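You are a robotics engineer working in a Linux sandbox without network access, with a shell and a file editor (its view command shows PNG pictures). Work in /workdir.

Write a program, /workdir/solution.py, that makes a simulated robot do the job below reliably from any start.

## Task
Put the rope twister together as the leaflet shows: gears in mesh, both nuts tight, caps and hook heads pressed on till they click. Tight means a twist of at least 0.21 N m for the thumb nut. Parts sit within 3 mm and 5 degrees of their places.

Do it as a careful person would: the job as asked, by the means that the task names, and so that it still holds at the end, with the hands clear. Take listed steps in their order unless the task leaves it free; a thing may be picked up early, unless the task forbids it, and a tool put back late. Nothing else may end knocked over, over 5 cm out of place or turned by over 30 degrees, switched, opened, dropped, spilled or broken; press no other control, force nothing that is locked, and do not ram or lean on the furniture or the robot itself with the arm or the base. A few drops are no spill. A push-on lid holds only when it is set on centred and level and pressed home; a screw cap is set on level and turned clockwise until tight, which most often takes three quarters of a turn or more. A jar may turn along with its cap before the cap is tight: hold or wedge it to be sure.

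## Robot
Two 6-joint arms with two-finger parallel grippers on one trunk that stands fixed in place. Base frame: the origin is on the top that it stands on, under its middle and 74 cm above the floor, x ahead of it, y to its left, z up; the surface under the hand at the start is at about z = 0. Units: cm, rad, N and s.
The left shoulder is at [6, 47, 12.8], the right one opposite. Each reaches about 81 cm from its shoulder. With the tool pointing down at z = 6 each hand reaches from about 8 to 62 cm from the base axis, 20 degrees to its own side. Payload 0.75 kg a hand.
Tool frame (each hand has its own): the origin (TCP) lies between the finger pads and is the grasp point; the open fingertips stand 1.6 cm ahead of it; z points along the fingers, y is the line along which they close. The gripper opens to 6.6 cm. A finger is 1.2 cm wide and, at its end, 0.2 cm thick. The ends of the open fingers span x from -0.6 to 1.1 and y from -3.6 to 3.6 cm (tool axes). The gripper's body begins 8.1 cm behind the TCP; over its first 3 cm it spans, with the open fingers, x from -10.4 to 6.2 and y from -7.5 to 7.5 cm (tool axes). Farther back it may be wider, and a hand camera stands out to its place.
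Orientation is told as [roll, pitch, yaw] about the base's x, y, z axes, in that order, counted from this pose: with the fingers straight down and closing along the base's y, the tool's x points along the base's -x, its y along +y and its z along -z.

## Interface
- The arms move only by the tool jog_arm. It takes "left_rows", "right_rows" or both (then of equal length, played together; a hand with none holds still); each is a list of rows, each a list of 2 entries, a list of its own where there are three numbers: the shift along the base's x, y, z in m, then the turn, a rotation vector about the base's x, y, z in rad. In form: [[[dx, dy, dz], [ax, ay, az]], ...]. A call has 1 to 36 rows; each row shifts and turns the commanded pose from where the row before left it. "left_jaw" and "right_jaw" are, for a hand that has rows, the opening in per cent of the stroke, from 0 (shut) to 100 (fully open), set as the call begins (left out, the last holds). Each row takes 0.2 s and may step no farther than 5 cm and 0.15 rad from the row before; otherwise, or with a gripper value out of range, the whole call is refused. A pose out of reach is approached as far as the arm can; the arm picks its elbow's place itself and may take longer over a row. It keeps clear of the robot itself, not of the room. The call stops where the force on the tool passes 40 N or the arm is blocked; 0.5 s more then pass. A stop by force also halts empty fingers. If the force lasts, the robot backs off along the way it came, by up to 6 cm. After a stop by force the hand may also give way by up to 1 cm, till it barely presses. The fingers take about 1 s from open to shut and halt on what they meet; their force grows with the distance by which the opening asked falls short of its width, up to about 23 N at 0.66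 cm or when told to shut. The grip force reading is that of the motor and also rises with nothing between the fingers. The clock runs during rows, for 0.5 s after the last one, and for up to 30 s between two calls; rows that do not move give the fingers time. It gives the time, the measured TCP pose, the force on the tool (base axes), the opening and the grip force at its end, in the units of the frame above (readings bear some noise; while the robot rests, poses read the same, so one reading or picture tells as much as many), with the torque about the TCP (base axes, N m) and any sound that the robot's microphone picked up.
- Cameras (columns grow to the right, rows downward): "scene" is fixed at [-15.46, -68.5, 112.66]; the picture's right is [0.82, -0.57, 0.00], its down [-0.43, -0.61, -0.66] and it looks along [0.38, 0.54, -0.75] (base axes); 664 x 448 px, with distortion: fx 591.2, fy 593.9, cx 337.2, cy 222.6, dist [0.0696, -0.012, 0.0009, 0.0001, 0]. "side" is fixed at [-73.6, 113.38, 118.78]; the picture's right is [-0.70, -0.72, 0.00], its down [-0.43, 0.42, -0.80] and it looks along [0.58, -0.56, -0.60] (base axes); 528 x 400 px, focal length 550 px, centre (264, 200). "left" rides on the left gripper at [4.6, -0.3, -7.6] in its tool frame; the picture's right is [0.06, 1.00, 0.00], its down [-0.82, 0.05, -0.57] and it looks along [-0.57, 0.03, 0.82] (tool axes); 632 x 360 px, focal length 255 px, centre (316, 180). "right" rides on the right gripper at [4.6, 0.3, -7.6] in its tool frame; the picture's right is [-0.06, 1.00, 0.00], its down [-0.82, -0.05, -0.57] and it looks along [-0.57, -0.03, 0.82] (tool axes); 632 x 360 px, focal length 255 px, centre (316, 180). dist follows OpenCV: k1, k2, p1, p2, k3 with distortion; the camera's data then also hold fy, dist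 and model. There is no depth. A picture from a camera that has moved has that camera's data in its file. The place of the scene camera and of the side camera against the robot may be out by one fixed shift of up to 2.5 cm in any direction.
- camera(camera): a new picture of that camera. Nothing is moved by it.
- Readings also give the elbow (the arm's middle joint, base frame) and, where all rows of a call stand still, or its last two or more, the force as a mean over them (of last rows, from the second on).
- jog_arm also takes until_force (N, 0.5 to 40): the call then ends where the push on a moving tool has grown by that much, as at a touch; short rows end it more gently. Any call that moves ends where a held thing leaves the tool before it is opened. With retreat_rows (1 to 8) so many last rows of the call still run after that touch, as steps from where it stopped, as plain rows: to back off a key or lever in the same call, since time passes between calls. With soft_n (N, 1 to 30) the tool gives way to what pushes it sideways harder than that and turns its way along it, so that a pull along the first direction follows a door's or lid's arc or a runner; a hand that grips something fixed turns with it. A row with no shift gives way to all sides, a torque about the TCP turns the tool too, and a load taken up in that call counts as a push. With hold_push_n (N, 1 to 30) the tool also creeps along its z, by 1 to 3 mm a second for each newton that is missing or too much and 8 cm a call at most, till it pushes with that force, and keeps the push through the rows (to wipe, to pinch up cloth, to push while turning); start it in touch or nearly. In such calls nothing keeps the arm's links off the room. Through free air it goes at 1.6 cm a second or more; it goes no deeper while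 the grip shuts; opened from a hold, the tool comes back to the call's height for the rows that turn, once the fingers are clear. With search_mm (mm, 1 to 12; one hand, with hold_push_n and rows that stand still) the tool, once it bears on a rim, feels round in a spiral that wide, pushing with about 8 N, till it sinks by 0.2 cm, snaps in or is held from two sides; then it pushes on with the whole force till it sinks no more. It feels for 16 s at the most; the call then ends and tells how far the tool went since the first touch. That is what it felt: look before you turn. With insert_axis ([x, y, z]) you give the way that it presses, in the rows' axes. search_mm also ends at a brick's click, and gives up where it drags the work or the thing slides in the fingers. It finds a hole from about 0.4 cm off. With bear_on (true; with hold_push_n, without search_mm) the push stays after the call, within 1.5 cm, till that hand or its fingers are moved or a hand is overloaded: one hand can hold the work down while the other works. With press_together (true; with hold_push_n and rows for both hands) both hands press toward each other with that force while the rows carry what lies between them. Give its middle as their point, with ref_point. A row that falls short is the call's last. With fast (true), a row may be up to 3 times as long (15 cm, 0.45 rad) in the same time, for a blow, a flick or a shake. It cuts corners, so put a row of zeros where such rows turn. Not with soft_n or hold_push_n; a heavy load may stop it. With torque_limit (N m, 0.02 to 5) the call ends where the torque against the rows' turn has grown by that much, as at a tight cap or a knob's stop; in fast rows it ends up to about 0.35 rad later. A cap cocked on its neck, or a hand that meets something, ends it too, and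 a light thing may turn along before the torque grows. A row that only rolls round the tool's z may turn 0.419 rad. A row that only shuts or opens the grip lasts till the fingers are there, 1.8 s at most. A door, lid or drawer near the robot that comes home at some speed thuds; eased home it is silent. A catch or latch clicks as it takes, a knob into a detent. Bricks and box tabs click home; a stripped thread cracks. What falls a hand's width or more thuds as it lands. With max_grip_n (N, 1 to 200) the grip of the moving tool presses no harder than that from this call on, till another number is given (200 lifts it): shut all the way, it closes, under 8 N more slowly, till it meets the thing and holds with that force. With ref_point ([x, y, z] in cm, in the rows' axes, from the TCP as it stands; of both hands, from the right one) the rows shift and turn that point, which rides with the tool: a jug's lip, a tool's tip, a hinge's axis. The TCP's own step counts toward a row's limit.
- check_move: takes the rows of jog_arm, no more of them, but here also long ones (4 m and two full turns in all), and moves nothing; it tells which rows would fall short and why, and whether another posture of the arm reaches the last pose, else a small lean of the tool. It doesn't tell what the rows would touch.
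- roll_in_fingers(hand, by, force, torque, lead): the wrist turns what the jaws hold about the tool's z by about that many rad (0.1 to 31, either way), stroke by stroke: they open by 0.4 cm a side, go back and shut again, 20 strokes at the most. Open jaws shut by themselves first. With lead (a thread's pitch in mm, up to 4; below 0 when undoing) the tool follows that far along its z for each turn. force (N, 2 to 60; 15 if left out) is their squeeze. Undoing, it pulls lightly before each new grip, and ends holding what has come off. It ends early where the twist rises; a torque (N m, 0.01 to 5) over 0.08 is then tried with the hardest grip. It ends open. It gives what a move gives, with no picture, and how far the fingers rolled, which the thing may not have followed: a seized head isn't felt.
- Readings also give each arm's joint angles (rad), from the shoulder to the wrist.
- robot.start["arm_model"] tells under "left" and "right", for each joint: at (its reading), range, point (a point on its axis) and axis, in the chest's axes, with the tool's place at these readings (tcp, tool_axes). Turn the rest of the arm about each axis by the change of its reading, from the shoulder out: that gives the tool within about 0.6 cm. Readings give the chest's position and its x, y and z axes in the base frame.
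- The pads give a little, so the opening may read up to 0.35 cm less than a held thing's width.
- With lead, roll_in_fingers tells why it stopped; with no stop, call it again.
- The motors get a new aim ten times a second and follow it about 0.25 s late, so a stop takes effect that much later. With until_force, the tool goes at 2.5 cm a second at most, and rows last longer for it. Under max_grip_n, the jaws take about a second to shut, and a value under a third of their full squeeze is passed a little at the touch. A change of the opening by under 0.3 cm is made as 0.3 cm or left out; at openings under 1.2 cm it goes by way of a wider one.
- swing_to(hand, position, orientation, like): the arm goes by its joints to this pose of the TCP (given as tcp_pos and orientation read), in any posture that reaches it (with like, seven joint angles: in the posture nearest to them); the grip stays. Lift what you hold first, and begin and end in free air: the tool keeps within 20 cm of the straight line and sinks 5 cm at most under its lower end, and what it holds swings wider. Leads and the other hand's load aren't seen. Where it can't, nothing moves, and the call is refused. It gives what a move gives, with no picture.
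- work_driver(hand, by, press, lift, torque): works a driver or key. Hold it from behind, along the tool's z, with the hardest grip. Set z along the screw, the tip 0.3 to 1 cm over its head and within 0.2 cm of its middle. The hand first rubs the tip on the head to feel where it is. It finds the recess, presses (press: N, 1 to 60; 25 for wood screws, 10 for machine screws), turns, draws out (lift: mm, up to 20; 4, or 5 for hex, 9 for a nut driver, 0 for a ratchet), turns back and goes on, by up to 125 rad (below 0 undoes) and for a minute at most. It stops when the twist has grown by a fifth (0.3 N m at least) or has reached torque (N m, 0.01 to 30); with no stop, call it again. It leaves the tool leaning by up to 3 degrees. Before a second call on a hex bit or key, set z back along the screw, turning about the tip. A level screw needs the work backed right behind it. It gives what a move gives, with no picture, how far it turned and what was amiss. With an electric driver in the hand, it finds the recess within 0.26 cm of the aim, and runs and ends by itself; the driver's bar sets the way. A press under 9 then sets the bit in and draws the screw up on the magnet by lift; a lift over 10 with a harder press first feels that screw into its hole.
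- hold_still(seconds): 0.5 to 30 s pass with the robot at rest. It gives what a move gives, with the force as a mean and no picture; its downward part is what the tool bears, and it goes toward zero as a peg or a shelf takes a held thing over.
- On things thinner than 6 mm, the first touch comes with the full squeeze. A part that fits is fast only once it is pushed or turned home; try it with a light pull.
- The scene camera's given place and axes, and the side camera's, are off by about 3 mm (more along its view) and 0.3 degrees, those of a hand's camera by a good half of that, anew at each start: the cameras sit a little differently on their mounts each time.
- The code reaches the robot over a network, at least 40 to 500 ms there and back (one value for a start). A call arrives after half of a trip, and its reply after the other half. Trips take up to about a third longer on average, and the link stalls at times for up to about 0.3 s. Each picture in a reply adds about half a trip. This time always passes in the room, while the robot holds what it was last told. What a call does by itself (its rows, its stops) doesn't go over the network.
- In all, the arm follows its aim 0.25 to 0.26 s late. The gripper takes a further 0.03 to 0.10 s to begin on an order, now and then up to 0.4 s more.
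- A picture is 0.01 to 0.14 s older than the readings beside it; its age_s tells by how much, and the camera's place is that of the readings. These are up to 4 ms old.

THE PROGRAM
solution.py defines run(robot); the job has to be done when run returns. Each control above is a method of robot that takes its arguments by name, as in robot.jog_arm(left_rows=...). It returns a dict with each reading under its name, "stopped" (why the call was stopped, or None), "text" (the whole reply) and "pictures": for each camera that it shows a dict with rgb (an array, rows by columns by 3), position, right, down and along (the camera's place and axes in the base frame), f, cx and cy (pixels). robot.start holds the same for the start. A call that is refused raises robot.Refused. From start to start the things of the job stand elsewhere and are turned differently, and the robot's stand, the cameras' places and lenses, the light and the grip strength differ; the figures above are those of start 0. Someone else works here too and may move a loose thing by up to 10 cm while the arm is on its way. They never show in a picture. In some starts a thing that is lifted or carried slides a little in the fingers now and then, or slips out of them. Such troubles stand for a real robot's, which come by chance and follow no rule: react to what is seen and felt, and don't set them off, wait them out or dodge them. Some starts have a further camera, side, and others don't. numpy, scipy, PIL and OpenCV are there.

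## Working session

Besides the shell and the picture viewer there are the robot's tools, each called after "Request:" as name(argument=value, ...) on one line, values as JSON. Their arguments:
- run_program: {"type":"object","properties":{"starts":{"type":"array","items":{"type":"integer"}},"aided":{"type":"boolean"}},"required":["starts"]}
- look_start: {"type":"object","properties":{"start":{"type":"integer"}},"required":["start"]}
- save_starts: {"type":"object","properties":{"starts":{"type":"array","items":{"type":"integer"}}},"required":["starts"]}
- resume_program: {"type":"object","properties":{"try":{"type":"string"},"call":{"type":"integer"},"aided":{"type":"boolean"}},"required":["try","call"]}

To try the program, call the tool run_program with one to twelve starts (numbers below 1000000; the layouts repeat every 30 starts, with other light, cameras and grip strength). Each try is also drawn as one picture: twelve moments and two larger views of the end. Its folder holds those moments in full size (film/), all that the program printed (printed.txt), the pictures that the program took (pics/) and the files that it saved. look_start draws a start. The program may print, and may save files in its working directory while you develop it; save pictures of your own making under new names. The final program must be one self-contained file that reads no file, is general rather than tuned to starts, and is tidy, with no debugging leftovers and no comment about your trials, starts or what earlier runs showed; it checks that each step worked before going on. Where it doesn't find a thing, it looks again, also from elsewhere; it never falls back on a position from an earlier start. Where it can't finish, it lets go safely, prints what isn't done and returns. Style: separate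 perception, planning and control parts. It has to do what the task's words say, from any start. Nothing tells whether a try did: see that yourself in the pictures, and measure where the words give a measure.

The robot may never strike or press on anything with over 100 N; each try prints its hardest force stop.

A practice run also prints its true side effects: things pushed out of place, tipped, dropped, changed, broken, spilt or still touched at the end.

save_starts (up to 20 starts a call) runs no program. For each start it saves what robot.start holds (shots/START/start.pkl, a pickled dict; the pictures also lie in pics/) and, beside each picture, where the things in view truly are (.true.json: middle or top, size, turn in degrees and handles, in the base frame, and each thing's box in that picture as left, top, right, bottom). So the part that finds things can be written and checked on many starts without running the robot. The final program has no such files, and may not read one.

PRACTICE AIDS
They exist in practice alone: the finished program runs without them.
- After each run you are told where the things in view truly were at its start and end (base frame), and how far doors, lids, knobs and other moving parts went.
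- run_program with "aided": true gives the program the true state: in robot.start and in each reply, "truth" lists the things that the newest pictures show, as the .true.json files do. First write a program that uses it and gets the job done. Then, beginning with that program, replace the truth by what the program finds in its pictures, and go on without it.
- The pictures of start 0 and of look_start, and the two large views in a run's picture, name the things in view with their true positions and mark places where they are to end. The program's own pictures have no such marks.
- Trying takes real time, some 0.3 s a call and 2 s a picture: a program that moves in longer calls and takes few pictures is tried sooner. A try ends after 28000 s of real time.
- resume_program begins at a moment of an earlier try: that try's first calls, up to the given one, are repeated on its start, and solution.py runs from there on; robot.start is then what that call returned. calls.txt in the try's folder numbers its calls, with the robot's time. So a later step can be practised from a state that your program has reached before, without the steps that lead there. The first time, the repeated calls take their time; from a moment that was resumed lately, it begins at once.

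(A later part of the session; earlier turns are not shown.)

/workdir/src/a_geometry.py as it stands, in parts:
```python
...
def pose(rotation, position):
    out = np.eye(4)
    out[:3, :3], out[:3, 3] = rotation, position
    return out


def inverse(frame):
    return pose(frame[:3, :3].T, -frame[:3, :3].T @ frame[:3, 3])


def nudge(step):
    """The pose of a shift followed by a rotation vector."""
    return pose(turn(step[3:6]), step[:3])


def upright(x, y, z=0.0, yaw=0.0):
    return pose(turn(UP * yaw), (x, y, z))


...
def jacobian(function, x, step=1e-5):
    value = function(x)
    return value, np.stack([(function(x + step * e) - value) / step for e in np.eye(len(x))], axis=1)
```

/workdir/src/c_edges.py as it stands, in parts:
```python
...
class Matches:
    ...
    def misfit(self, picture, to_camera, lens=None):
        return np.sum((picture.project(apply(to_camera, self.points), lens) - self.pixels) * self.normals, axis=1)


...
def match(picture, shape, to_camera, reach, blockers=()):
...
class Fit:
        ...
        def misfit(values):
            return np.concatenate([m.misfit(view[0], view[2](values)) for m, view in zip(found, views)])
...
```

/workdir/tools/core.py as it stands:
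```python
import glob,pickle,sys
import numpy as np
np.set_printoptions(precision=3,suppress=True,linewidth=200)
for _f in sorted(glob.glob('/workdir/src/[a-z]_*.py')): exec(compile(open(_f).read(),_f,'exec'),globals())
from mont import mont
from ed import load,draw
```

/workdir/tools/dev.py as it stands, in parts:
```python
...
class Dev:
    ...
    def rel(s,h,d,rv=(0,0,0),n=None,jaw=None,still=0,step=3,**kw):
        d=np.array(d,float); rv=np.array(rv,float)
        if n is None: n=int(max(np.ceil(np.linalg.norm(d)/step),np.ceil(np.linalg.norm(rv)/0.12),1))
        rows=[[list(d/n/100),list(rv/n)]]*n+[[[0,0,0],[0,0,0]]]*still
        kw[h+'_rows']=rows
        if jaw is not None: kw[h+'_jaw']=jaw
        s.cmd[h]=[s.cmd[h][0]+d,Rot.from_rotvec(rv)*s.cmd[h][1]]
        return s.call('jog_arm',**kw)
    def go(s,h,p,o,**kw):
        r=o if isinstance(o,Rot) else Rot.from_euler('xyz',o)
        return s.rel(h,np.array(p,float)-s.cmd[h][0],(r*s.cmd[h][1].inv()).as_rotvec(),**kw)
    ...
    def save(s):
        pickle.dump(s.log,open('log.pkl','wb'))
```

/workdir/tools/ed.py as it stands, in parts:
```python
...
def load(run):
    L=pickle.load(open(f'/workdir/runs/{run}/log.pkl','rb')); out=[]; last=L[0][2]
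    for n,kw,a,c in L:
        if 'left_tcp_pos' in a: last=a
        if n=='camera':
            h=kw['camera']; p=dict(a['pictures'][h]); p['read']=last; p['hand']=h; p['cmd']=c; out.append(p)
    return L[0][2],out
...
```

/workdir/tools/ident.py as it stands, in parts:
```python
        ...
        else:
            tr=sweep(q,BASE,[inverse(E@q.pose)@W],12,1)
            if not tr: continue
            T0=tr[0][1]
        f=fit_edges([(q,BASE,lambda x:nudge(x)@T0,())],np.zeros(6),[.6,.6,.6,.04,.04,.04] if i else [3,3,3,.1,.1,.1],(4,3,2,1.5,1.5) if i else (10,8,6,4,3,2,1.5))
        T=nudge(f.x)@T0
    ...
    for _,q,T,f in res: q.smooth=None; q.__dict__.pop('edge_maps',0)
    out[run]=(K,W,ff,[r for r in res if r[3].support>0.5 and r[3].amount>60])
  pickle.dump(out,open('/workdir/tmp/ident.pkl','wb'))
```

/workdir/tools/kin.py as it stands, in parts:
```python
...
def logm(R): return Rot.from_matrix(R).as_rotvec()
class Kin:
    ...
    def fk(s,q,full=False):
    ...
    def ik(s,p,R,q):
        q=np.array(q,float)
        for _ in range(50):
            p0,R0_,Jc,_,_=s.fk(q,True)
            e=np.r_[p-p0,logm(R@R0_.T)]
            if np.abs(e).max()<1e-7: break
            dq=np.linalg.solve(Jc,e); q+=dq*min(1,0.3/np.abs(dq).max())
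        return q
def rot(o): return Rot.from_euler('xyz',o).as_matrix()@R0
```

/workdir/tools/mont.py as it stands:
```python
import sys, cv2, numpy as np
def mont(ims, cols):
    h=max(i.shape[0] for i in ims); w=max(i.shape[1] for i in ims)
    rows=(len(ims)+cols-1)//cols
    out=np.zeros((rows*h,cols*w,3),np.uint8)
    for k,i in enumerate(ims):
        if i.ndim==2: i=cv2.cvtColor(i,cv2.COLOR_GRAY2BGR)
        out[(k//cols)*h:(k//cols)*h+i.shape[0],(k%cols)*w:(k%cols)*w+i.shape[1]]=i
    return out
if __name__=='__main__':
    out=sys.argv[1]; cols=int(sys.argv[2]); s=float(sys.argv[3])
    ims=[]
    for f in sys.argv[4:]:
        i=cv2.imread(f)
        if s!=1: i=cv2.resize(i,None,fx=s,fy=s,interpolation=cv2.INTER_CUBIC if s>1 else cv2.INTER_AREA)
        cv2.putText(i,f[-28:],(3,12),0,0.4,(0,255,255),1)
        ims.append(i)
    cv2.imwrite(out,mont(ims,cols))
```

```bash
cd /workdir/tools; sed -i 's/tr=sweep(q,BASE,\[inverse(E@q.pose)@W\],12,1)/tr=sweep(q,BASE,[inverse(E@q.pose)@W@upright(0,0,z,a) for z in (-1,0,1) for a in (-.04,0,.04)],20,2)/; s/(4,3,2,1.5,1.5) if i/(6,4,3,2,1.5,1.5) if i/; s/r\[3\].support>0.5/r[3].support>0.7/' ident.py; python3 ident.py | tail -2
cat > ident2.py <<'EOF'
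from core import *
from kin import Kin,rot,J
from scipy.optimize import least_squares
D=pickle.load(open('/workdir/tmp/ident.pkl','rb'))
def gravity(K,q):
    p,R,Jc,P,A=K.fk(q,True)
    masses=[(1,0.8,(P[1]+P[2])/2),(2,0.9,P[2]+0.5*(P[3]-P[2])),(3,0.5,(P[3]+P[4])/2),(4,0.3,(P[4]+P[5])/2),(5,0.6,p-13*R[:,2])]
    return np.array([sum(A[j]@np.cross((c-P[j])/100,[0,0,-9.81*m]) for i,m,c in masses if i>=j) for j in range(6)])
for run,(K,W,ff,res) in D.items():
    print(run,len(res))
    for q in res: q[1].g=gravity(K,q[1].q)
    for name,use,src in (('off',[],'q'),('off',[],'qp'),('off+grav',['g'],'q'),('off+grav+drive',['g','d'],'q'),('off+grav+drive+lens',['g','d','l'],'q'),('off+grav+drive+lens',['g','d','l'],'qp'),('+scale',['g','d','l','s'],'q')):
        def cam(x,q):
            qq=getattr(q,src)+x[:6]+x[6:12]*q.g+x[12:18]*(q.qc-q.q)+x[31:37]*(q.q-res[1][1].q)
            p,R=K.fk(qq); return inverse(pose(R,p)@NOMINAL_MOUNT['left']@nudge(x[18:24]))@W@upright(x[24],x[25],0,x[26])
        sig=np.r_[0.001,[.04]*5,np.full(6,.02 if 'g' in use else 1e-6),np.full(6,1 if 'd' in use else 1e-6),[.03,.03,.05,.003,.003,.003],5,5,1,np.array([3,2,2,.01])*(1 if 'l' in use else 1e-4),np.full(6,.03 if 's' in use else 1e-6)]
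        mid=np.zeros(37); mid[18:24]=ff.x
        def parts(x): return [f.matches[0].misfit(q,cam(x,q),q.lens+x[27:31]) for _,q,T,f in res]
        x=mid.copy(); w0=np.concatenate([f.matches[0].weights/(1+(f.matches[0].misfit(q,T)/.45)**2) for _,q,T,f in res])/20
        for it in range(4):
            r,Jm=jacobian(lambda x:np.concatenate(parts(x)),x)
            x=x-np.linalg.solve(Jm.T@(Jm*w0[:,None])+np.diag(sig**-2),Jm.T@(w0*r)+(x-mid)/sig**2)
        r=np.concatenate(parts(x)); r0=np.concatenate([f.matches[0].misfit(q,T) for _,q,T,f in res])
        print('  ',name,src,'rms %.3f (own %.3f)'%(np.sqrt((w0*r*r).sum()/w0.sum()),np.sqrt((w0*r0*r0).sum()/w0.sum())))
        if 'l' in use and src=='q': print('     off',x[:6],'grav',x[6:12]*10,'drive',x[12:18].round(2),'\n     mount',x[18:24]-ff.x,'lens',x[27:31],'scale',x[31:37])
EOF
python3 ident2.py
```

```text
006_start9 [ 0.094  0.153  0.05  -0.002  0.002 -0.   ] 0.9693324165841939 [0.96 0.96 0.89 0.9  0.96 0.96 0.95 0.97 0.96 0.81 0.93 0.89 0.87 0.91 0.95 0.88 0.95 0.91 0.93 0.95 0.97 0.96 0.97 0.93 0.94 0.9  0.92 0.74 0.77 0.76 0.85 0.76 0.9  0.77 0.9  0.79 0.75 0.75 0.91
 0.79 0.89 0.83 0.91 0.77 0.93 0.9  0.52 0.63 0.6  0.47 0.91]
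005_start0 27
   off q rms 0.452 (own 0.325)
   off qp rms 0.451 (own 0.325)
   off+grav q rms 0.445 (own 0.325)
   off+grav+drive q rms 0.441 (own 0.325)
   off+grav+drive+lens q rms 0.432 (own 0.325)
     off [-0.     0.004  0.016 -0.035 -0.014 -0.03 ] grav [ 0.    -0.004 -0.011 -0.017  0.015  0.   ] drive [-0.05  0.01  0.01  0.04  0.06  0.05] 
     mount [-0.006 -0.017 -0.039 -0.    -0.     0.   ] lens [-1.612  0.436 -0.422 -0.001] scale [-0. -0.  0.  0. -0.  0.]
   off+grav+drive+lens qp rms 0.430 (own 0.325)
   +scale q rms 0.426 (own 0.325)
     off [-0.     0.005  0.008 -0.036 -0.013 -0.032] grav [ 0.     0.002 -0.008 -0.048 -0.014 -0.   ] drive [-0.04  0.01  0.01  0.03  0.03 -0.03] 
     mount [-0.003 -0.013 -0.041 -0.    -0.     0.   ] lens [-1.86   0.404 -0.481 -0.002] scale [-0.004 -0.009 -0.001 -0.002 -0.002  0.   ]
006_start1 49
   off q rms 0.441 (own 0.354)
   off qp rms 0.444 (own 0.354)
   off+grav q rms 0.435 (own 0.354)
   off+grav+drive q rms 0.429 (own 0.354)
   off+grav+drive+lens q rms 0.424 (own 0.354)
     off [-0.     0.003  0.007  0.049  0.003  0.002] grav [ 0.    -0.003 -0.016 -0.02   0.05  -0.   ] drive [ 0.01  0.    0.   -0.03 -0.02 -0.02] 
     mount [ 0.009 -0.011 -0.003  0.001 -0.001 -0.002] lens [-0.687 -0.037  0.159 -0.004] scale [ 0.  0.  0. -0.  0.  0.]
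   off+grav+drive+lens qp rms 0.430 (own 0.354)
   +scale q rms 0.417 (own 0.354)
     off [-0.     0.004  0.007  0.049  0.004  0.002] grav [ 0.    -0.009 -0.01  -0.012  0.087 -0.   ] drive [ 0.01 -0.    0.   -0.02 -0.01 -0.03] 
     mount [ 0.007 -0.012 -0.006  0.001 -0.001 -0.001] lens [-0.595  0.054  0.142 -0.004] scale [0.002 0.008 0.002 0.001 0.004 0.   ]
006_start4 51
   off q rms 0.505 (own 0.331)
   off qp rms 0.510 (own 0.331)
   off+grav q rms 0.497 (own 0.331)
   off+grav+drive q rms 0.460 (own 0.331)
   off+grav+drive+lens q rms 0.453 (own 0.331)
     off [ 0.     0.012  0.008 -0.033  0.009 -0.012] grav [ 0.    -0.005 -0.023 -0.059  0.017  0.   ] drive [ 0.04 -0.02  0.   -0.06  0.    0.  ] 
     mount [ 0.004 -0.005 -0.01   0.001  0.     0.   ] lens [-0.876  0.333  0.128  0.001] scale [-0.  0.  0.  0. -0.  0.]
   off+grav+drive+lens qp rms 0.455 (own 0.331)
   +scale q rms 0.443 (own 0.331)
     off [ 0.     0.026 -0.007 -0.033  0.011 -0.013] grav [ 0.    -0.021 -0.003 -0.02  -0.016  0.   ] drive [ 0.03 -0.02 -0.   -0.04  0.    0.  ] 
     mount [ 0.004 -0.007 -0.014  0.     0.    -0.   ] lens [-0.914  0.301  0.167  0.   ] scale [-0.001  0.012  0.002  0.002 -0.     0.   ]
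006_start9 47
   off q rms 0.638 (own 0.319)
   off qp rms 0.658 (own 0.319)
   off+grav q rms 0.636 (own 0.319)
   off+grav+drive q rms 0.641 (own 0.319)
   off+grav+drive+lens q rms 0.654 (own 0.319)
     off [-0.    -0.005  0.025  0.088 -0.007 -0.007] grav [ 0.     0.002 -0.039 -0.055 -0.005  0.   ] drive [ 0.01  0.03  0.04 -0.05  0.05  0.02] 
     mount [ 0.015 -0.019 -0.007  0.002  0.001  0.   ] lens [-1.27   0.791 -0.073  0.007] scale [0. 0. 0. 0. 0. 0.]
   off+grav+drive+lens qp rms 0.659 (own 0.319)
   +scale q rms 0.982 (own 0.319)
     off [-0.    -0.005  0.024  0.088 -0.006 -0.006] grav [ 0.    -0.003 -0.032  0.071  0.011  0.   ] drive [ 0.    0.03  0.04 -0.04  0.05  0.03] 
     mount [ 0.025 -0.025 -0.022  0.002  0.003  0.001] lens [-1.355  1.444 -0.13   0.015] scale [0.004 0.008 0.002 0.007 0.002 0.001]
```

```bash
cd /workdir/tools; cat >> ident2.py <<'EOF'
        if name=='off+grav+drive+lens' and src=='q' and run in sys.argv:
            for i,q,T,f in res:
                m=f.matches[0]; C=cam(x,q); w=m.weights/(1+(m.misfit(q,T)/.45)**2)
                r,Jm=jacobian(lambda v:m.misfit(q,inverse(inverse(C)@inverse(NOMINAL_MOUNT['left'])@nudge(v)@NOMINAL_MOUNT['left']),q.lens+x[27:31]),np.zeros(6))
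                H=Jm.T@(Jm*w[:,None]); v=-np.linalg.solve(H,Jm.T@(w*r))
                print('@',i,'%.2f'%f.support,'%.2f'%np.sqrt((w*r*r).sum()/w.sum()),(v[:3]*10).round(2),np.degrees(v[3:]).round(2),(q.qc-q.q).round(3)*1000)
EOF
python3 ident2.py 006_start4 006_start9 | grep '@' | awk 'NR<=36 || (NR>=52 && NR<=88)' | sed 's/  */ /g'
```

```text
@ 0 0.91 0.31 [ 0.65 0.23 -0.14] [ 0.09 -0.15 -0.07] [-3. 10. -8. 8. -8. -1.]
@ 1 0.90 0.51 [-0.83 -1.16 -0.86] [-0.08 0.18 -0.12] [ -6. -21. 5. 3. -3. -9.]
@ 2 0.90 0.39 [-1.58 -0.25 -1.6 ] [ 0.02 0.43 -0.15] [ 5. 6. -3. -14. -5. -2.]
@ 3 0.89 0.37 [ 0.47 2.07 -0.84] [ 0.41 -0.09 0.05] [ 5. -0. 3. -16. -3. 1.]
@ 4 0.91 0.40 [-0.08 -0.84 0.31] [-0.08 -0.01 0.02] [ 1. -21. -4. -1. 4. 7.]
@ 5 0.90 0.35 [-0.57 -0.8 -0.6 ] [-0.12 0.17 -0.05] [-10. -8. 11. 21. -21. 1.]
@ 6 0.91 0.38 [ 1.7 0.62 -0.72] [ 0.19 -0.31 -0.13] [ -8. -23. 40. 16. -33. 4.]
@ 7 0.91 0.38 [ 1.23 -0.23 -0.13] [ 0.06 -0.22 -0.15] [-11. -21. 13. 17. -6. -25.]
@ 8 0.90 0.35 [ 0.45 -0.54 0.99] [-0.17 -0.12 0.01] [ -8. 8. 8. 9. -10. -2.]
@ 9 0.85 0.38 [ 0.2 -0.14 0.04] [-0.06 -0.08 -0.08] [-11. 11. -11. 14. 1. -12.]
@ 10 0.89 0.38 [-0.21 -0.55 -0.06] [-0.16 -0.02 -0.19] [ -2. -22. -2. 1. -4. -2.]
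@ 11 0.88 0.42 [-0.29 -0.09 -0.55] [ 0. 0.27 -0.13] [ 5. 4. -2. -10. -10. 3.]
@ 12 0.89 0.40 [-0.23 0.5 -0.33] [ 0.14 0.17 -0.08] [ 5. 8. -6. -14. -2. -1.]
@ 13 0.89 0.32 [-0.32 -0.26 0.13] [-0.09 0.08 -0.01] [ -0. -22. -2. -1. -3. 7.]
@ 14 0.90 0.44 [0.19 0. 0.14] [ 0.11 -0.13 0.02] [-11. -32. 14. 15. -24. -7.]
@ 15 0.95 0.36 [ 0.58 0.54 -0.02] [ 0.22 -0.22 -0.09] [-11. -9. 19. 14. -32. -9.]
@ 16 0.89 0.40 [0.41 0.41 0.2 ] [ 0.2 -0.25 -0.04] [-12. -17. 6. 20. -7. -26.]
@ 17 0.88 0.53 [ 0.08 -0.22 0.64] [-0.22 -0.07 -0.03] [-10. 17. -2. 9. -6. -15.]
@ 18 0.90 0.35 [ 0.03 -0.5 1.12] [-0.06 -0.19 -0.17] [ -8. -20. 9. 16. -13. -19.]
@ 19 0.93 0.39 [-0.45 -0.12 3.53] [-0.03 -0.44 -0.04] [ -6. -1. 17. 2. -20. -12.]
@ 20 0.95 0.42 [-1.13 -2.19 -0.7 ] [-0.34 0.27 -0.25] [ 10. 12. 2. -13. -27. 14.]
@ 21 0.93 0.37 [-0.67 -0.06 -1.59] [ 0.1 0.36 -0.07] [ 9. 7. 1. -14. -21. 4.]
@ 22 0.94 0.46 [ 0.38 -0.36 3.46] [ 0.08 -0.57 -0.11] [ -6. -8. 13. 13. -18. -8.]
@ 23 0.94 0.78 [-0.02 0.85 2.89] [ 0.02 -0.39 -0.08] [-24. 0. 0. 12. -20. 38.]
@ 24 0.91 0.58 [ 0.51 -1.09 2.53] [-0.32 -0.6 -0.18] [-34. 13. -40. 8. -1. 14.]
@ 25 0.88 0.41 [-0.03 -0.12 0.04] [-0.02 -0.1 0.03] [-31. 56. -65. 7. 4. 18.]
@ 26 0.85 0.48 [-0. 0.19 0.17] [-0.02 -0.09 0. ] [-30. 60. -75. 7. 20. 15.]
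@ 27 0.85 0.35 [ 0.16 0.17 -0.02] [ 0.05 -0.06 -0. ] [-28. 50. -57. 8. 13. 16.]
@ 28 0.87 0.40 [ 0.3 0.1 -0.09] [ 0.03 -0.09 0.03] [-29. 37. -53. 6. 14. 18.]
@ 29 0.85 0.45 [0.44 0.29 0.17] [ 0.09 -0.16 0.01] [-25. 46. -55. 6. 8. 22.]
@ 30 0.86 0.36 [ 0.09 -0.11 -0.29] [-0.09 -0.03 0.02] [-25. 34. -58. 2. 7. 23.]
@ 31 0.86 0.42 [-0.05 -0.13 -0.27] [-0.06 -0.05 0.03] [-31. 35. -57. 3. 12. 18.]
@ 32 0.82 0.37 [ 0.07 -0.15 -0.17] [-0.06 -0.01 -0.03] [-28. 29. -47. 3. 6. 23.]
@ 33 0.87 0.39 [-0.08 -0.31 -0.15] [-0.14 0. 0.03] [-36. 36. -63. 4. 15. 16.]
@ 34 0.87 0.50 [ 0.08 -0.64 -0.18] [-0.14 -0.03 -0.05] [-32. 37. -54. 5. 12. 16.]
@ 35 0.87 0.38 [-0.04 0. -0.08] [-0.06 -0.02 0.04] [-36. 43. -62. 4. 12. 12.]
@ 0 0.96 0.31 [ 0.95 -0.17 0.89] [-0.13 -0.28 0.15] [ 3. 8. -8. 4. -6. 1.]
@ 1 0.96 0.38 [-0.73 -0.88 -0.75] [-0.14 0.23 0.07] [ 0. -19. -2. -3. 2. -4.]
@ 2 0.89 0.47 [-0.68 0.19 -1.41] [0.14 0.28 0.05] [ 2. -4. -3. -13. -7. -4.]
@ 3 0.90 0.41 [-0.93 1.18 -1.52] [0.37 0.24 0.02] [ 7. -14. 14. -17. -9. 1.]
@ 4 0.96 0.32 [-0.42 -1.25 0.36] [-0.28 0.12 0.03] [ 1. -19. -6. -9. 4. 8.]
@ 5 0.96 0.37 [ 0.74 0.13 -0.28] [-0.08 -0.13 0.15] [-12. -4. 6. 20. -16. -5.]
@ 6 0.95 0.46 [-0.5 2.02 -0.83] [0.41 0.03 0.11] [ -8. -10. 9. 17. -16. 4.]
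@ 7 0.97 0.40 [-0.55 -0.33 -0.71] [-0.13 0.06 0.08] [ -6. -17. 0. 12. 9. -16.]
@ 8 0.96 0.44 [ 0.15 -0.12 0.31] [-0.23 -0.1 0.15] [-1. 7. 7. 1. -5. 6.]
@ 9 0.81 0.42 [ 0.15 -0.02 0.16] [ 0.03 -0.05 0.1 ] [-11. -1. 1. 9. -3. -15.]
@ 10 0.93 0.37 [ 0.63 -0.42 0.96] [-0.27 -0.35 0.05] [ 0. -29. 8. -8. -5. 1.]
@ 11 0.89 0.41 [-0.38 -0.19 -0.25] [-0.08 0.3 0.08] [ 3. -3. 6. -13. -21. -3.]
@ 12 0.87 0.43 [-1.04 -0.7 -0.2 ] [-0.15 0.41 -0.1 ] [ 9. -7. 10. -16. -17. 4.]
@ 13 0.91 0.40 [-0.78 -0.38 -0.07] [-0.09 0.21 -0.03] [ 2. -28. 7. -14. -1. 10.]
@ 14 0.95 0.49 [0.73 0.59 0.7 ] [ 0.24 -0.26 0.19] [-11. -28. 3. 14. -4. -7.]
@ 15 0.88 0.42 [ 0.45 0.84 -0.23] [ 0.33 -0.15 0.03] [-11. -6. 6. 15. -19. -10.]
@ 16 0.95 0.43 [0.19 0.79 0.16] [ 0.27 -0.17 0.29] [ -7. -15. 2. 9. 2. -18.]
@ 17 0.91 0.36 [-0.22 0.01 -0.11] [-0.06 0.03 0.11] [-7. 7. 4. 6. -1. -9.]
@ 18 0.93 0.35 [0.43 0.04 0.38] [-0.04 -0.08 0.05] [ -6. -18. 4. 9. 1. -16.]
@ 19 0.95 0.42 [-0.39 0.67 1.65] [ 0.02 -0.14 0.21] [ 1. -2. 7. -4. -3. -2.]
@ 20 0.97 0.31 [ 0.45 0.71 -0.86] [0.11 0.03 0.09] [ 6. 2. 3. -11. -25. 3.]
@ 21 0.96 0.30 [ 0.35 0.81 -0.49] [0.2 0.01 0.1 ] [ 12. -1. 9. -11. -34. 7.]
@ 22 0.97 0.45 [-0.06 0.57 3.69] [ 0.27 -0.65 0. ] [ -6. 4. -10. 14. -3. -8.]
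@ 23 0.93 0.75 [ 0.71 0.32 -0.06] [ 0.26 0.06 -0.17] [-27. -1. 9. 17. -18. 38.]
@ 24 0.94 0.54 [ 0.02 -0.13 2.47] [-0.17 -0.52 0.05] [-26. 8. -37. 3. 7. 14.]
@ 25 0.90 0.55 [-0.2 0.87 0.04] [ 0.24 -0.02 0.27] [-26. 49. -63. 1. 7. 20.]
@ 26 0.92 0.62 [-0.08 0.38 -0.44] [0.12 0.12 0.25] [-21. 49. -70. 5. 20. 27.]
@ 27 0.74 0.98 [0.93 1.09 0.52] [ 0.38 -0.39 0.49] [-18. 20. -48. 5. 10. 33.]
@ 28 0.77 0.92 [1.05 0.82 0.23] [ 0.42 -0.43 0.4 ] [-21. 48. -58. -3. 18. 36.]
@ 29 0.76 1.18 [1.34 0.92 0.16] [ 0.39 -0.37 0.38] [-20. 20. -58. -4. 24. 36.]
@ 30 0.85 0.62 [ 0.52 0.54 -0.1 ] [ 0.19 -0.1 0.21] [-22. 50. -71. 5. 22. 22.]
@ 31 0.76 1.00 [ 1.2 1.07 -0. ] [ 0.42 -0.35 0.33] [-25. 24. -54. 5. 17. 23.]
@ 32 0.90 0.50 [-0.3 0.7 0.07] [ 0.23 -0. 0.27] [-23. 35. -64. 1. 18. 31.]
@ 33 0.77 0.81 [ 0.78 0.76 -0.04] [ 0.33 -0.24 0.34] [-26. 29. -54. 0. 22. 26.]
@ 34 0.90 0.75 [ 0.1 0.66 -0.22] [0.23 0.04 0.28] [-21. 46. -66. -3. 20. 31.]
@ 35 0.79 0.69 [0.19 0.49 0.06] [ 0.3 -0.11 0.26] [-20. 20. -55. -2. 23. 34.]
@ 36 0.75 1.20 [1.22 1.25 0.41] [ 0.52 -0.41 0.39] [-25. 18. -54. -2. 17. 31.]
```

```bash
cd /workdir/tools
cat > ident3.py <<'EOF'
from core import *
from kin import Kin,rot,J
D=pickle.load(open('/workdir/tmp/ident.pkl','rb'))
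def gravity(K,q):
    p,R,Jc,P,A=K.fk(q,True)
    masses=[(1,0.8,(P[1]+P[2])/2),(2,0.9,P[2]+0.5*(P[3]-P[2])),(3,0.5,(P[3]+P[4])/2),(4,0.3,(P[4]+P[5])/2),(5,0.6,p-13*R[:,2])]
    g=np.array([sum(A[j]@np.cross((c-P[j])/100,[0,0,-9.81*m]) for i,m,c in masses if i>=j) for j in range(6)])
    return g,A@np.cross(R[:,0],[0,0,-1])
from scipy.spatial.transform import Rotation
for run,(K,W,ff,res) in D.items():
    print(run,len(res)); res=res[:36]
    for i,q,_,_ in res:
        q.g,q.g2=gravity(K,q.q); q.smooth=cv2.GaussianBlur(q.rgb.astype(np.float32),(0,0),0.6)
        p,R,Jc,P,A=K.fk(q.q,True); a=q.read; q.tau=Jc.T@np.r_[np.array(a['left_force'])/100,a['left_moment']]
    blocks=dict(off=[.001]+[.04]*5,mount=[.03,.03,.05,.003,.003,.003],base=[5,5,1],grav=[.02]*6,lens=[3,2,2,.01],g2=[.01]*6,drive=[.003]*6,sign=[.005]*6,tilt=[.005,.005],scale=[.02]*6,j6=[.005,.005,.1,.1],asp=[.005])
    ix={};n=0
    for k,v in blocks.items(): ix[k]=slice(n,n+len(v)); n+=len(v)
    def cam(x,q):
        X=lambda k:x[ix[k]]
        qq=q.q+X('off')+X('grav')*q.g+X('g2')*q.g2+X('drive')*q.tau+X('sign')*np.tanh(q.g/.03)+X('scale')*(q.q-res[1][1].q)
        p,R=K.fk(qq); c,s=np.cos(q.q[5]),np.sin(q.q[5]); j=X('j6'); Rz=np.array([[c,s],[-s,c]])
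        e=nudge(np.r_[Rz@j[2:],0,Rz@j[:2],0])
        return inverse(pose(R,p)@e@NOMINAL_MOUNT['left']@nudge(X('mount')))@W@nudge(np.r_[X('base')[:2],0,X('tilt'),X('base')[2]])
    M=[f.matches[0] for _,q,T,f in res]; mid=np.zeros(n); mid[ix['mount']]=ff.x; x=mid.copy()
    def parts(x): return [m.misfit(q,cam(x,q),q.given_lens+x[ix['lens']]) for m,(_,q,T,f) in zip(M,res)]
    def solve(use,x,its=3):
        free=np.concatenate([np.arange(n)[ix[k]] for k in use]); sig=np.concatenate([blocks[k] for k in use]); y=mid.copy(); y[free]=x[free]
        def f(v): z=y.copy(); z[free]=v; return np.concatenate(parts(z))
        w=np.concatenate([m.weights for m in M])
        for it in range(its):
            r,Jm=jacobian(f,y[free]); w0=w/(1+(r/max(.6,np.median(np.abs(r))*2))**2)/10
            y[free]-=np.linalg.solve(Jm.T@(Jm*w0[:,None])+np.diag(sig**-2),Jm.T@(w0*r)+(y-mid)[free]/sig**2)
        r=f(y[free]); return y,(w*np.log1p((r/.6)**2)).sum()/w.sum()
    x,c=solve(list(blocks)[:5],x,5)
    for it in range(2):
        for _,q,_,_ in res: q.lens=q.given_lens+x[ix['lens']]
        M=[match(q,BASE,cam(x,q),2.5-it*.5) for _,q,_,_ in res]; x,c=solve(list(blocks)[:-1],x,2)
    b=['off','mount','base']
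    for use in ([],['grav'],['lens'],['grav','lens'],['grav','lens','g2'],['grav','lens','drive'],['grav','lens','sign'],['grav','lens','tilt'],['grav','lens','scale'],['grav','lens','j6'],list(blocks)[3:-1]):
        y,c=solve(b+use,x,3); print('  ','+'.join(use),'%.4f'%c,y[ix[use[-1]]].round(4) if use else '')
EOF
time python3 ident3.py | sed 's/  */ /g'
```

```text
005_start0 27
 0.5983 
 grav 0.5949 [ 0. -0. -0.003 0.001 0.007 -0. ]
 lens 0.5827 [-2.16 0.184 -0.108 -0.003]
 grav+lens 0.5808 [-2.084 0.199 -0.028 -0.003]
 grav+lens+g2 0.5757 [ 0. -0.001 -0. -0.003 -0.002 0.001]
 grav+lens+drive 0.5789 [ 0. 0. -0. 0. 0. -0.]
 grav+lens+sign 0.5772 [ 0. 0. 0. 0.001 0.001 -0. ]
 grav+lens+tilt 0.5442 [-0.007 -0.001]
 grav+lens+scale 0.5736 [-0.004 -0.007 -0.002 -0.002 -0.003 0. ]
 grav+lens+j6 0.5793 [ 0.001 -0.001 0.009 0.015]
 grav+lens+g2+drive+sign+tilt+scale+j6 0.5269 [ 0.001 -0.001 0.004 0.021]
006_start1 49
 0.5873 
 grav 0.5757 [ 0. -0. -0.001 0.002 0.006 -0. ]
 lens 0.5717 [-0.909 -0.095 -0.065 -0.006]
 grav+lens 0.5609 [-0.879 -0.023 0.03 -0.005]
 grav+lens+g2 0.5588 [ 0. 0.001 -0.001 -0.001 -0. -0.002]
 grav+lens+drive 0.5597 [ 0. 0. -0. 0. 0. 0.]
 grav+lens+sign 0.5560 [ 0. 0. 0. 0.001 0.001 -0. ]
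 grav+lens+tilt 0.5592 [-0.002 0.001]
 grav+lens+scale 0.5491 [0.002 0.008 0.003 0.002 0.004 0. ]
 grav+lens+j6 0.5571 [ 0.001 -0. -0.002 0.021]
 grav+lens+g2+drive+sign+tilt+scale+j6 0.5405 [ 0.001 -0. 0.01 0.014]
006_start4 51
 0.6156 
 grav 0.5963 [ 0. -0. -0.002 -0.002 0.006 0. ]
 lens 0.5921 [-0.943 0.585 0.147 0.002]
 grav+lens 0.5749 [-0.917 0.596 0.305 0.001]
 grav+lens+g2 0.5573 [ 0. 0.004 -0.005 -0.001 0.002 -0.004]
 grav+lens+drive 0.5655 [ 0. 0.001 -0. -0.002 0. 0. ]
 grav+lens+sign 0.5726 [ 0. 0. 0. -0.001 0.001 0. ]
 grav+lens+tilt 0.5495 [-0.003 -0.005]
 grav+lens+scale 0.5629 [0.001 0.004 0.004 0.002 0.001 0. ]
 grav+lens+j6 0.5715 [ 0. -0. -0.014 0.003]
 grav+lens+g2+drive+sign+tilt+scale+j6 0.5194 [-0. 0.001 -0.014 0. ]
006_start9 47
 0.5946 
 grav 0.5805 [ 0. 0. -0.002 -0.002 0.001 0. ]
 lens 0.5770 [-1.076 0.581 0.088 -0. ]
 grav+lens 0.5638 [-1.135 0.485 0.215 -0.001]
 grav+lens+g2 0.5597 [ 0. 0.001 -0. -0. -0.001 -0. ]
 grav+lens+drive 0.5631 [ 0. -0. 0. 0.001 -0. -0. ]
 grav+lens+sign 0.5602 [ 0. -0. 0. 0.001 0.001 0. ]
 grav+lens+tilt 0.5528 [-0.004 0. ]
 grav+lens+scale 0.5494 [0.003 0.015 0.003 0.003 0.001 0.001]
 grav+lens+j6 0.5628 [ 0. -0.001 0.006 0.001]
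 grav+lens+g2+drive+sign+tilt+scale+j6 0.5289 [0. 0. 0.011 0. ]
real	1m10.169s
user	1m25.250s
sys	0m0.683s
```

```bash
cd /workdir/tools
python3 - <<'EOF'
import sys,pickle
from kin import *
np.set_printoptions(precision=2,suppress=True,linewidth=200)
for run,lim,h in (('004_start0',999,'left'),('005_start0',56,'left'),('006_start1',46,'left'),('006_start4',46,'left'),('006_start9',46,'left')):
    L=pickle.load(open(f'../runs/{run}/log.pkl','rb'))
    k=Kin(L[0][2],h); E=[];T=[];Q=[]
    for i,(n,kw,a,c) in enumerate(L[2:lim]):
        if n=='camera': continue
        qr=np.array(a[h+'_joint angles'])[J]
        qc=k.ik(c[h][0],rot(c[h][1]),qr); qp=k.ik(np.array(a[h+'_tcp_pos']),rot(a[h+'_orientation']),qr)
        Jc=k.fk(qp,True)[2]; E.append(qc-qp); T.append(Jc.T@np.r_[np.array(a[h+'_force'])/100,a[h+'_moment']]); Q.append(qp)
    E=np.array(E)*1000;T=np.array(T);Q=np.array(Q); print(run)
    for j in range(6):
        A=np.c_[T[:,j],np.ones(len(E))]; s=np.linalg.lstsq(A,E[:,j],rcond=None)[0]
        dq=np.diff(Q[:,j])*1000; up=dq>(1.5 if lim>100 else 10); dn=dq<-(1.5 if lim>100 else 10)
        f=lambda m:'%.1f+-%.1f (tau %.2f+-%.2f)'%(E[1:][m,j].mean(),E[1:][m,j].std(),T[1:][m,j].mean(),T[1:][m,j].std()) if m.any() else '-'
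        print('  J',j+1,'mrad/Nm,off',s,'res %.1f'%np.std(A@s-E[:,j]),'up',f(up),'down',f(dn))
EOF
```

```text
004_start0
  J 1 mrad/Nm,off [-4.38 -3.29] res 2.4 up -0.4+-1.5 (tau -0.13+-0.18) down -6.3+-1.7 (tau 0.15+-0.20)
  J 2 mrad/Nm,off [-2.01  1.97] res 11.4 up 14.8+-4.4 (tau 0.15+-0.86) down -19.4+-8.0 (tau -0.00+-0.72)
  J 3 mrad/Nm,off [ -3.34 -10.79] res 3.0 up -4.9+-4.1 (tau -1.85+-0.98) down -20.0+-3.2 (tau 2.44+-0.65)
  J 4 mrad/Nm,off [-0.55  1.98] res 1.5 up 1.5+-0.6 (tau 0.01+-0.09) down 2.3+-1.3 (tau 0.09+-0.08)
  J 5 mrad/Nm,off [1.99 2.96] res 3.2 up 6.7+-3.0 (tau 0.81+-0.72) down 0.4+-2.3 (tau -0.73+-0.73)
  J 6 mrad/Nm,off [-50.89  -0.71] res 2.4 up 0.4+-2.5 (tau -0.01+-0.02) down -3.0+-2.0 (tau 0.03+-0.02)
005_start0
  J 1 mrad/Nm,off [-1.92 -3.39] res 5.5 up 2.0+-4.6 (tau 0.03+-0.51) down -5.0+-5.6 (tau 0.09+-0.28)
  J 2 mrad/Nm,off [-1.35 -0.72] res 15.8 up 5.8+-8.7 (tau 0.88+-0.21) down -15.6+-15.8 (tau -0.26+-0.46)
  J 3 mrad/Nm,off [-1.   -7.45] res 7.5 up -3.2+-3.8 (tau -2.37+-0.77) down -5.5+-10.6 (tau 2.10+-1.95)
  J 4 mrad/Nm,off [ 1.71 -0.32] res 9.2 up 6.1+-6.8 (tau 0.06+-0.08) down -7.3+-8.1 (tau -0.16+-0.19)
  J 5 mrad/Nm,off [-1.89  1.33] res 7.2 up -7.9+-8.3 (tau 1.71+-0.61) down 3.9+-5.1 (tau -1.73+-0.68)
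  J 6 mrad/Nm,off [12.96 -4.7 ] res 6.0 up -1.3+-6.3 (tau -0.02+-0.02) down -6.1+-6.0 (tau 0.01+-0.03)
006_start1
  J 1 mrad/Nm,off [-4.67 -1.66] res 5.6 up 1.9+-4.3 (tau -0.10+-0.34) down -3.8+-5.7 (tau 0.09+-0.30)
  J 2 mrad/Nm,off [ 3.58 -9.43] res 12.3 up -0.4+-8.3 (tau 1.02+-0.78) down -15.5+-10.5 (tau -0.26+-0.26)
  J 3 mrad/Nm,off [-0.78 -0.4 ] res 9.0 up 1.2+-4.5 (tau -2.16+-0.87) down -2.2+-11.7 (tau 2.56+-1.89)
  J 4 mrad/Nm,off [17.45 -0.91] res 10.0 up 4.6+-7.5 (tau 0.11+-0.08) down -7.4+-8.6 (tau -0.12+-0.18)
  J 5 mrad/Nm,off [-2.97 -3.37] res 8.1 up -8.8+-7.6 (tau 1.09+-1.57) down -0.6+-10.0 (tau -0.57+-1.45)
  J 6 mrad/Nm,off [-91.39  -3.31] res 6.8 up -0.2+-4.2 (tau -0.01+-0.03) down -6.9+-8.5 (tau 0.02+-0.03)
006_start4
  J 1 mrad/Nm,off [ 0.46 -4.07] res 6.7 up -0.8+-5.8 (tau -0.04+-0.35) down -6.2+-6.6 (tau -0.01+-0.23)
  J 2 mrad/Nm,off [-4.71 -6.47] res 15.0 up -1.0+-12.0 (tau 0.67+-0.50) down -15.2+-13.4 (tau 0.04+-0.44)
  J 3 mrad/Nm,off [0.25 8.04] res 12.5 up 7.4+-6.5 (tau -1.89+-0.92) down 9.6+-16.1 (tau 2.07+-1.54)
  J 4 mrad/Nm,off [16.77  2.88] res 12.2 up 5.5+-13.1 (tau 0.01+-0.10) down -4.2+-9.6 (tau -0.06+-0.16)
  J 5 mrad/Nm,off [ -2.91 -12.63] res 10.5 up -17.5+-12.3 (tau 0.90+-1.32) down -8.8+-10.1 (tau -0.72+-1.27)
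  J 6 mrad/Nm,off [-87.25  -5.67] res 9.6 up -1.7+-6.1 (tau -0.00+-0.03) down -9.5+-11.4 (tau 0.00+-0.01)
006_start9
  J 1 mrad/Nm,off [ 0.55 -0.13] res 7.6 up 3.6+-6.5 (tau -0.07+-0.35) down -2.8+-7.3 (tau 0.04+-0.20)
  J 2 mrad/Nm,off [ 3.81 -8.11] res 10.6 up -1.1+-4.8 (tau 0.98+-0.58) down -14.3+-10.8 (tau -0.18+-0.39)
  J 3 mrad/Nm,off [0.19 0.39] res 4.9 up 0.4+-5.0 (tau -2.16+-1.10) down 1.7+-3.5 (tau 2.64+-1.96)
  J 4 mrad/Nm,off [-7.88 -0.19] res 12.4 up 5.5+-11.5 (tau 0.04+-0.13) down -8.2+-8.6 (tau -0.08+-0.21)
  J 5 mrad/Nm,off [-3.61 -4.77] res 8.2 up -11.4+-10.3 (tau 1.19+-1.60) down -1.5+-9.1 (tau -0.62+-1.67)
  J 6 mrad/Nm,off [-59.08  -0.98] res 8.4 up 2.2+-6.2 (tau -0.03+-0.02) down -2.8+-9.8 (tau 0.01+-0.02)
```

```bash
cd /workdir/tools; python3 - <<'EOF'
import sys,pickle
from kin import *
np.set_printoptions(precision=2,suppress=True,linewidth=200)
for run,lim,h in (('006_start9',200,'left'),):
    L=pickle.load(open(f'../runs/{run}/log.pkl','rb'))
    k=Kin(L[0][2],h); q0=None
    for i,(n,kw,a,c) in enumerate(L[2:76]):
        if n=='camera': continue
        qr=np.array(a[h+'_joint angles'])[J]
        qc=k.ik(c[h][0],rot(c[h][1]),qr); qp=k.ik(np.array(a[h+'_tcp_pos']),rot(a[h+'_orientation']),qr)
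        if q0 is None: q0=qp
        print(i,len(kw[h+'_rows']),'dq',((qp-q0)*1000).round().astype(int),'e',((qc-qp)*1000).round().astype(int),'dp',c[h][0]-a[h+'_tcp_pos'],[l for l in a['text'].split('\n') if not l.startswith(('left','right','chest','t:'))]); q0=qp
EOF
```

```text
0 7 dq [0 0 0 0 0 0] e [  5  11 -11   3  -4   3] dp [ 0.   -0.46 -0.07] []
2 8 dq [-123  -75  120    6  -30 -923] e [  3 -17  -4  -4   1   1] dp [-0.15  0.13  0.73] []
4 8 dq [-138   47  -76   10   21 -906] e [  5  -2  -5 -15  -5   0] dp [ 0.19 -0.03  0.22] []
6 4 dq [ 200  441 -652 -199  447  109] e [  8  -8   2 -16  -2   4] dp [-0.11  0.02  0.31] []
8 9 dq [ 369 -309  619 -158 -344 1164] e [  2 -14 -12  -9   9  10] dp [0.04 0.11 0.93] []
10 14 dq [-270   89 -275  323  -15 1282] e [-12  -1   1  21 -13  -3] dp [ 0.18 -0.16  0.02] []
12 8 dq [ -66  235 -367    3  135  729] e [ -8  -7   4  18 -13   6] dp [ 0.1  -0.09  0.2 ] []
14 12 dq [ -301  -639   947   332  -461 -1458] e [ -8 -15  -1  15  10 -14] dp [-0.25  0.2   0.62] []
16 7 dq [ 780   27  101 -717  -31  493] e [-1 10  3  2 -2  6] dp [-0.01 -0.06 -0.44] []
18 6 dq [-515  271 -183  394  -46 -555] e [-11   1  -3  10   0 -12] dp [0.24 0.07 0.05] []
20 8 dq [ -68  -15   48   19  -12 -873] e [  2 -25   5  -9  -3   5] dp [-0.02  0.17  0.87] []
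22 8 dq [ -62    0  -32    5   24 -823] e [  5   0   2 -14 -18   0] dp [ 0.26 -0.17 -0.08] []
24 4 dq [ 138  287 -405 -167  363  126] e [ 10  -3   4 -17 -12   6] dp [ 0.01 -0.21  0.03] []
26 9 dq [ 237 -161  353 -200 -262 1060] e [  3 -25   3 -13   1  11] dp [0.07 0.14 0.99] []
28 14 dq [-231  -12  -68  340  -83 1215] e [-10 -25  -1  14  -1  -4] dp [0.13 0.11 1.12] []
30 8 dq [ -27   58 -121   -2   54  777] e [-10  -4   4  16 -18  -8] dp [ 0.26 -0.12  0.08] []
32 12 dq [ -247  -303   483   364  -315 -1526] e [ -6 -15   1   9   3 -16] dp [-0.01  0.12  0.57] []
34 7 dq [ 563  -15   75 -777  -48  515] e [-5 10  1  5  2 -5] dp [ 0.07  0.13 -0.43] []
36 5 dq [  40  -41   11  421  147 -120] e [ -4 -16   1   9   3 -16] dp [-0.05  0.09  0.51] []
38 7 dq [-219 -492  428   13   50 -930] e [ 2  0  6 -4 -3  1] dp [-0.01  0.11 -0.18] []
40 8 dq [ -808   204  -155     7   -26 -1608] e [ 11   3   2 -12 -26  10] dp [ 0.42 -0.15 -0.15] []
42 6 dq [  34  419 -462   -1   47 -264] e [ 15   1   7 -11 -33  12] dp [ 0.33 -0.45 -0.24] []
44 23 dq [ 939  396 -578  -23  165 3536] e [ -4   6 -14  13  -1  -4] dp [ 0.06 -0.33  0.14] []
46 6 dq [-200  494 -908   -3  413  334] e [-26  31 -54  16  15  40] dp [ 1.46 -0.15  0.01] []
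48 13 dq [   12  -903  1606    14  -690 -1363] e [-25  11 -40   2   8  17] dp [ 1.26 -0.47  0.72] []
50 4 dq [-158   39  -12    1  -42 -164] e [-25  51 -65   1   8  21] dp [ 1.83 -0.75 -0.16] []
52 2 dq [-29  31 -58  24  26  -2] e [-21  52 -73   6  21  30] dp [ 1.64 -0.83 -0.01] []
54 2 dq [  8   0  41   0 -25   5] e [-18  23 -51   6  13  34] dp [ 1.27 -0.64  0.54] []
56 2 dq [  5   0   8  -3 -35  31] e [-19  50 -61  -5  21  39] dp [ 1.5  -0.51 -0.29] []
58 2 dq [ 3  0  1 -1 21  4] e [-19  22 -60  -4  26  38] dp [ 1.45 -0.51  0.8 ] []
60 2 dq [  8   6 -59   2  55   3] e [-21  52 -74   5  24  25] dp [ 1.63 -0.84  0.01] []
62 2 dq [ -8   0  43   0 -28 -13] e [-24  26 -57   5  18  25] dp [ 1.51 -0.51  0.56] []
64 2 dq [ 17  -1 -15  20  19  21] e [-22  38 -69   1  21  34] dp [ 1.66 -0.77  0.41] []
66 2 dq [-24   0  10   1 -17 -21] e [-24  31 -57   0  24  29] dp [ 1.51 -0.33  0.36] []
68 2 dq [ -8  22 -19 -31  16 -12] e [-20  48 -70  -5  21  34] dp [ 1.71 -0.67  0.02] []
70 2 dq [18  0  0 -1  7 17] e [-18  22 -56  -2  26  37] dp [ 1.31 -0.43  0.69] []
72 2 dq [ -1 -13  43  -8 -21   1] e [-23  19 -55  -3  17  35] dp [ 1.57 -0.46  0.75] []
```

```bash
cd /workdir; cat > solution.py <<'EOF'
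import sys; sys.path.insert(0,'/workdir/tools')
from dev import *
from kin import *
def run(robot):
    d=Dev(robot); h='left'; k=Kin(robot.start,h); out=open('out.txt','w')
    def q():
        a=d.last; qr=np.array(a[h+'_joint angles'])[J]; p,R,Jc,_,_=k.fk(qr,True)
        e=np.r_[np.array(a[h+'_tcp_pos'])-p,logm(rot(a[h+'_orientation'])@R.T)]
        A=np.vstack([Jc[:3]/0.01,Jc[3:]/0.0005,np.eye(6)/0.0006]); return qr+np.linalg.lstsq(A,np.r_[e[:3]/0.01,e[3:]/0.0005,np.zeros(6)],rcond=None)[0]
    d.go('right',[30,-35,25],[0,0,0])
    d.go(h,[33,12,12],[0,0,-0.8]); d.rel(h,[0,2,0],[0,0,0.1])
    for i in range(4):
        d.rel(h,[0,0.39,0],[0,0,0.012],n=30); print(d.last['left_tcp_pos'],d.last['left_orientation'],file=out)
    for j in range(6):
        st=[2,4,3,3,3,2][j]*1e-3
        for sg,n in ((30,1),(-1,12),(1,12)):
            s=[];q0=q()
            for i in range(n):
                q1=q(); dq=np.zeros(6); dq[j]=sg*st; p,R=k.fk(q1); p2,R2=k.fk(q1+dq)
                d.rel(h,p2-p,logm(R2@R.T),n=1); s.append((q()-q1)[j]*1000)
            print('J',j+1,'step',sg*st*1000,np.round(s,1),'all',np.round((q()-q0)*1000,1),file=out)
    out.close(); d.save()
EOF
```

```text
(no output)
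```

Request:
run_program(starts=[9])

```text
start 9: the program ran to its end; ended at 178 s after 157 calls; force stops 0; side effects: none; picture: runs/007_start9/film.png
truly, at the start (base frame, cm): centre gear middle [14.6, 24.8, 1.7], turned 32.0 degrees; crank gear middle [40.0, -9.6, 3.2], turned -142.0 degrees; horseshoe plate middle [22.5, 43.2, 0.5], turned 98.0 degrees; small gear middle [37.5, -20.7, 2.0], turned 108.0 degrees; small gear middle [28.7, -4.0, 2.0], turned 69.0 degrees; small gear middle [30.5, -19.2, 2.0], turned 3.0 degrees; plate spacer middle [25.9, 33.6, 0.7], turned 105.0 degrees; plate spacer middle [47.1, 13.0, 0.7], turned -71.0 degrees; hook head middle [35.0, 32.9, 2.1], turned 174.0 degrees; hook head middle [43.2, 42.8, 2.1], turned -118.0 degrees; hook head middle [48.2, -10.7, 2.1], turned 11.0 degrees; thumb nut middle [16.1, 13.3, 0.9], turned 52.0 degrees; axle cap middle [46.5, 1.6, 0.8], turned 137.0 degrees; thumb nut middle [24.0, 16.3, 0.9], turned 154.0 degrees; axle cap middle [22.9, 2.8, 0.8], turned 72.0 degrees; dowel blank middle [47.0, -52.7, 2.8], turned -90.0 degrees
truly, at the end (base frame, cm): centre gear middle [14.6, 24.8, 1.7], turned 32.0 degrees; crank gear middle [40.0, -9.6, 3.2], turned -142.0 degrees; horseshoe plate middle [22.5, 43.2, 0.5], turned 98.0 degrees; small gear middle [37.5, -20.7, 2.0], turned 108.0 degrees; small gear middle [28.7, -4.0, 2.0], turned 69.0 degrees; small gear middle [30.5, -19.2, 2.0], turned 3.0 degrees; plate spacer middle [25.9, 33.6, 0.7], turned 105.0 degrees; plate spacer middle [47.1, 13.0, 0.7], turned -71.0 degrees; hook head middle [35.0, 32.9, 2.1], turned 174.0 degrees; hook head middle [43.2, 42.8, 2.1], turned -118.0 degrees; hook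 head middle [48.2, -10.7, 2.1], turned 11.0 degrees; thumb nut middle [16.1, 13.3, 0.9], turned 52.0 degrees; axle cap middle [46.5, 1.6, 0.8], turned 137.0 degrees; thumb nut middle [24.0, 16.3, 0.9], turned 154.0 degrees; axle cap middle [22.9, 2.8, 0.8], turned 72.0 degrees; guide bridge middle [31.5, -30.8, 1.1], turned -90.0 degrees
```

```bash
cd /workdir; sed 's/  */ /g' runs/007_start9/out.txt
```

```text
[32.76, 14.39, 10.86] [-0.003, 0.028, -0.696]
[32.76, 14.8, 10.92] [-0.004, 0.024, -0.686]
[32.71, 15.01, 10.89] [0.0, 0.028, -0.674]
[32.77, 15.33, 10.96] [0.0, 0.023, -0.667]
J 1 step 60.0 [55.4] all [55.4 -0.3 -0.3 0.8 6.2 2.7]
J 1 step -2.0 [ 3.2 -0.1 -2.6 -2.1 -2.4 -1.6 -1.8 -2.5 -4.9 -2. -2.9 -1.6] all [-21.4 -4.7 0.7 0.4 -2.4 -0.3]
J 1 step 2.0 [-0.3 0.4 -0. 2.4 3.7 2. 0.3 0.3 3.3 4.2 0.7 2.7] all [19.8 -3.2 1.3 1.4 -2. 0.2]
J 2 step 120.0 [84.6] all [ 1. 84.6 9.9 -1. -6.1 0.1]
J 2 step -4.0 [ 4.5 0.4 0.8 -0.1 0.2 -0.6 -0.4 -0.2 -0.5 -0.2 -1.3 -3.9] all [ 3.5 -1.2 0.2 1.1 2.3 1.1]
J 2 step 4.0 [-0.5 -0.3 -0.5 0. -0.5 0.1 0. 0.2 0.1 0.6 7.4 0.8] all [-1.8 7.4 -1.9 -0.2 -0.6 -1.5]
J 3 step 90.0 [79.6] all [ 4.6 3.4 79.6 0.4 -2. 2.7]
J 3 step -3.0 [ 4.7 -0.2 -0.8 -0.2 -1.5 -1. -0.4 -4.7 -8.3 -0.6 -1.1 -5.9] all [ -5.1 3.1 -20. 1.8 5.7 -4.2]
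J 3 step 3.0 [-1.2 0. -0. -0.1 3. 6.1 3.7 1.3 1.8 2.6 2.1 0.4] all [ 0.9 0.9 19.7 -2.6 1.6 -0.7]
J 4 step 90.0 [83.] all [ 0.5 0.4 7. 83. -3.1 3.9]
J 4 step -3.0 [ 6.9 -1.7 -1.1 -3.8 -1.3 -3.3 -4.4 -4.2 -2.6 -3. -3.2 -2.3] all [ 0.4 0.4 6.7 -24.1 -5.3 -1. ]
J 4 step 3.0 [-0.1 0.2 0.4 2.3 3. 0.4 11.6 -0. 0.2 1.9 0. 10.8] all [ 0.4 0.8 -2.2 30.8 5.3 4.1]
J 5 step 90.0 [88.4] all [-0.2 -0.1 -0.7 0.2 88.4 -1. ]
J 5 step -3.0 [ 3.9 -3.5 -2.7 -1.2 -8.2 -1. -0. -8.1 0. -0.1 -10.8 -0. ] all [ -2.7 1. -2.8 -0.3 -31.8 -3.1]
J 5 step 3.0 [-0. -0.6 7.2 0.2 -0.1 5. 3.7 0. 4.3 3.6 0.5 2.9] all [ 2.1 0.7 -0.6 1.6 26.8 1.2]
J 6 step 60.0 [54.2] all [-0.1 0.3 0.4 -1.7 1.9 54.2]
J 6 step -2.0 [ 2.7 0.1 0.1 0.2 -8.4 -0.1 -0. -0.6 -0.1 -8.1 -0.1 0.1] all [ 0.2 -0.5 3. 0.4 3.2 -14.2]
J 6 step 2.0 [-1. -0.1 0.1 -0.1 9. 0.1 0. -0.9 0.1 5.8 -0.1 -0.1] all [ 0.1 0.6 -0.6 -0.7 0.3 12.9]
```

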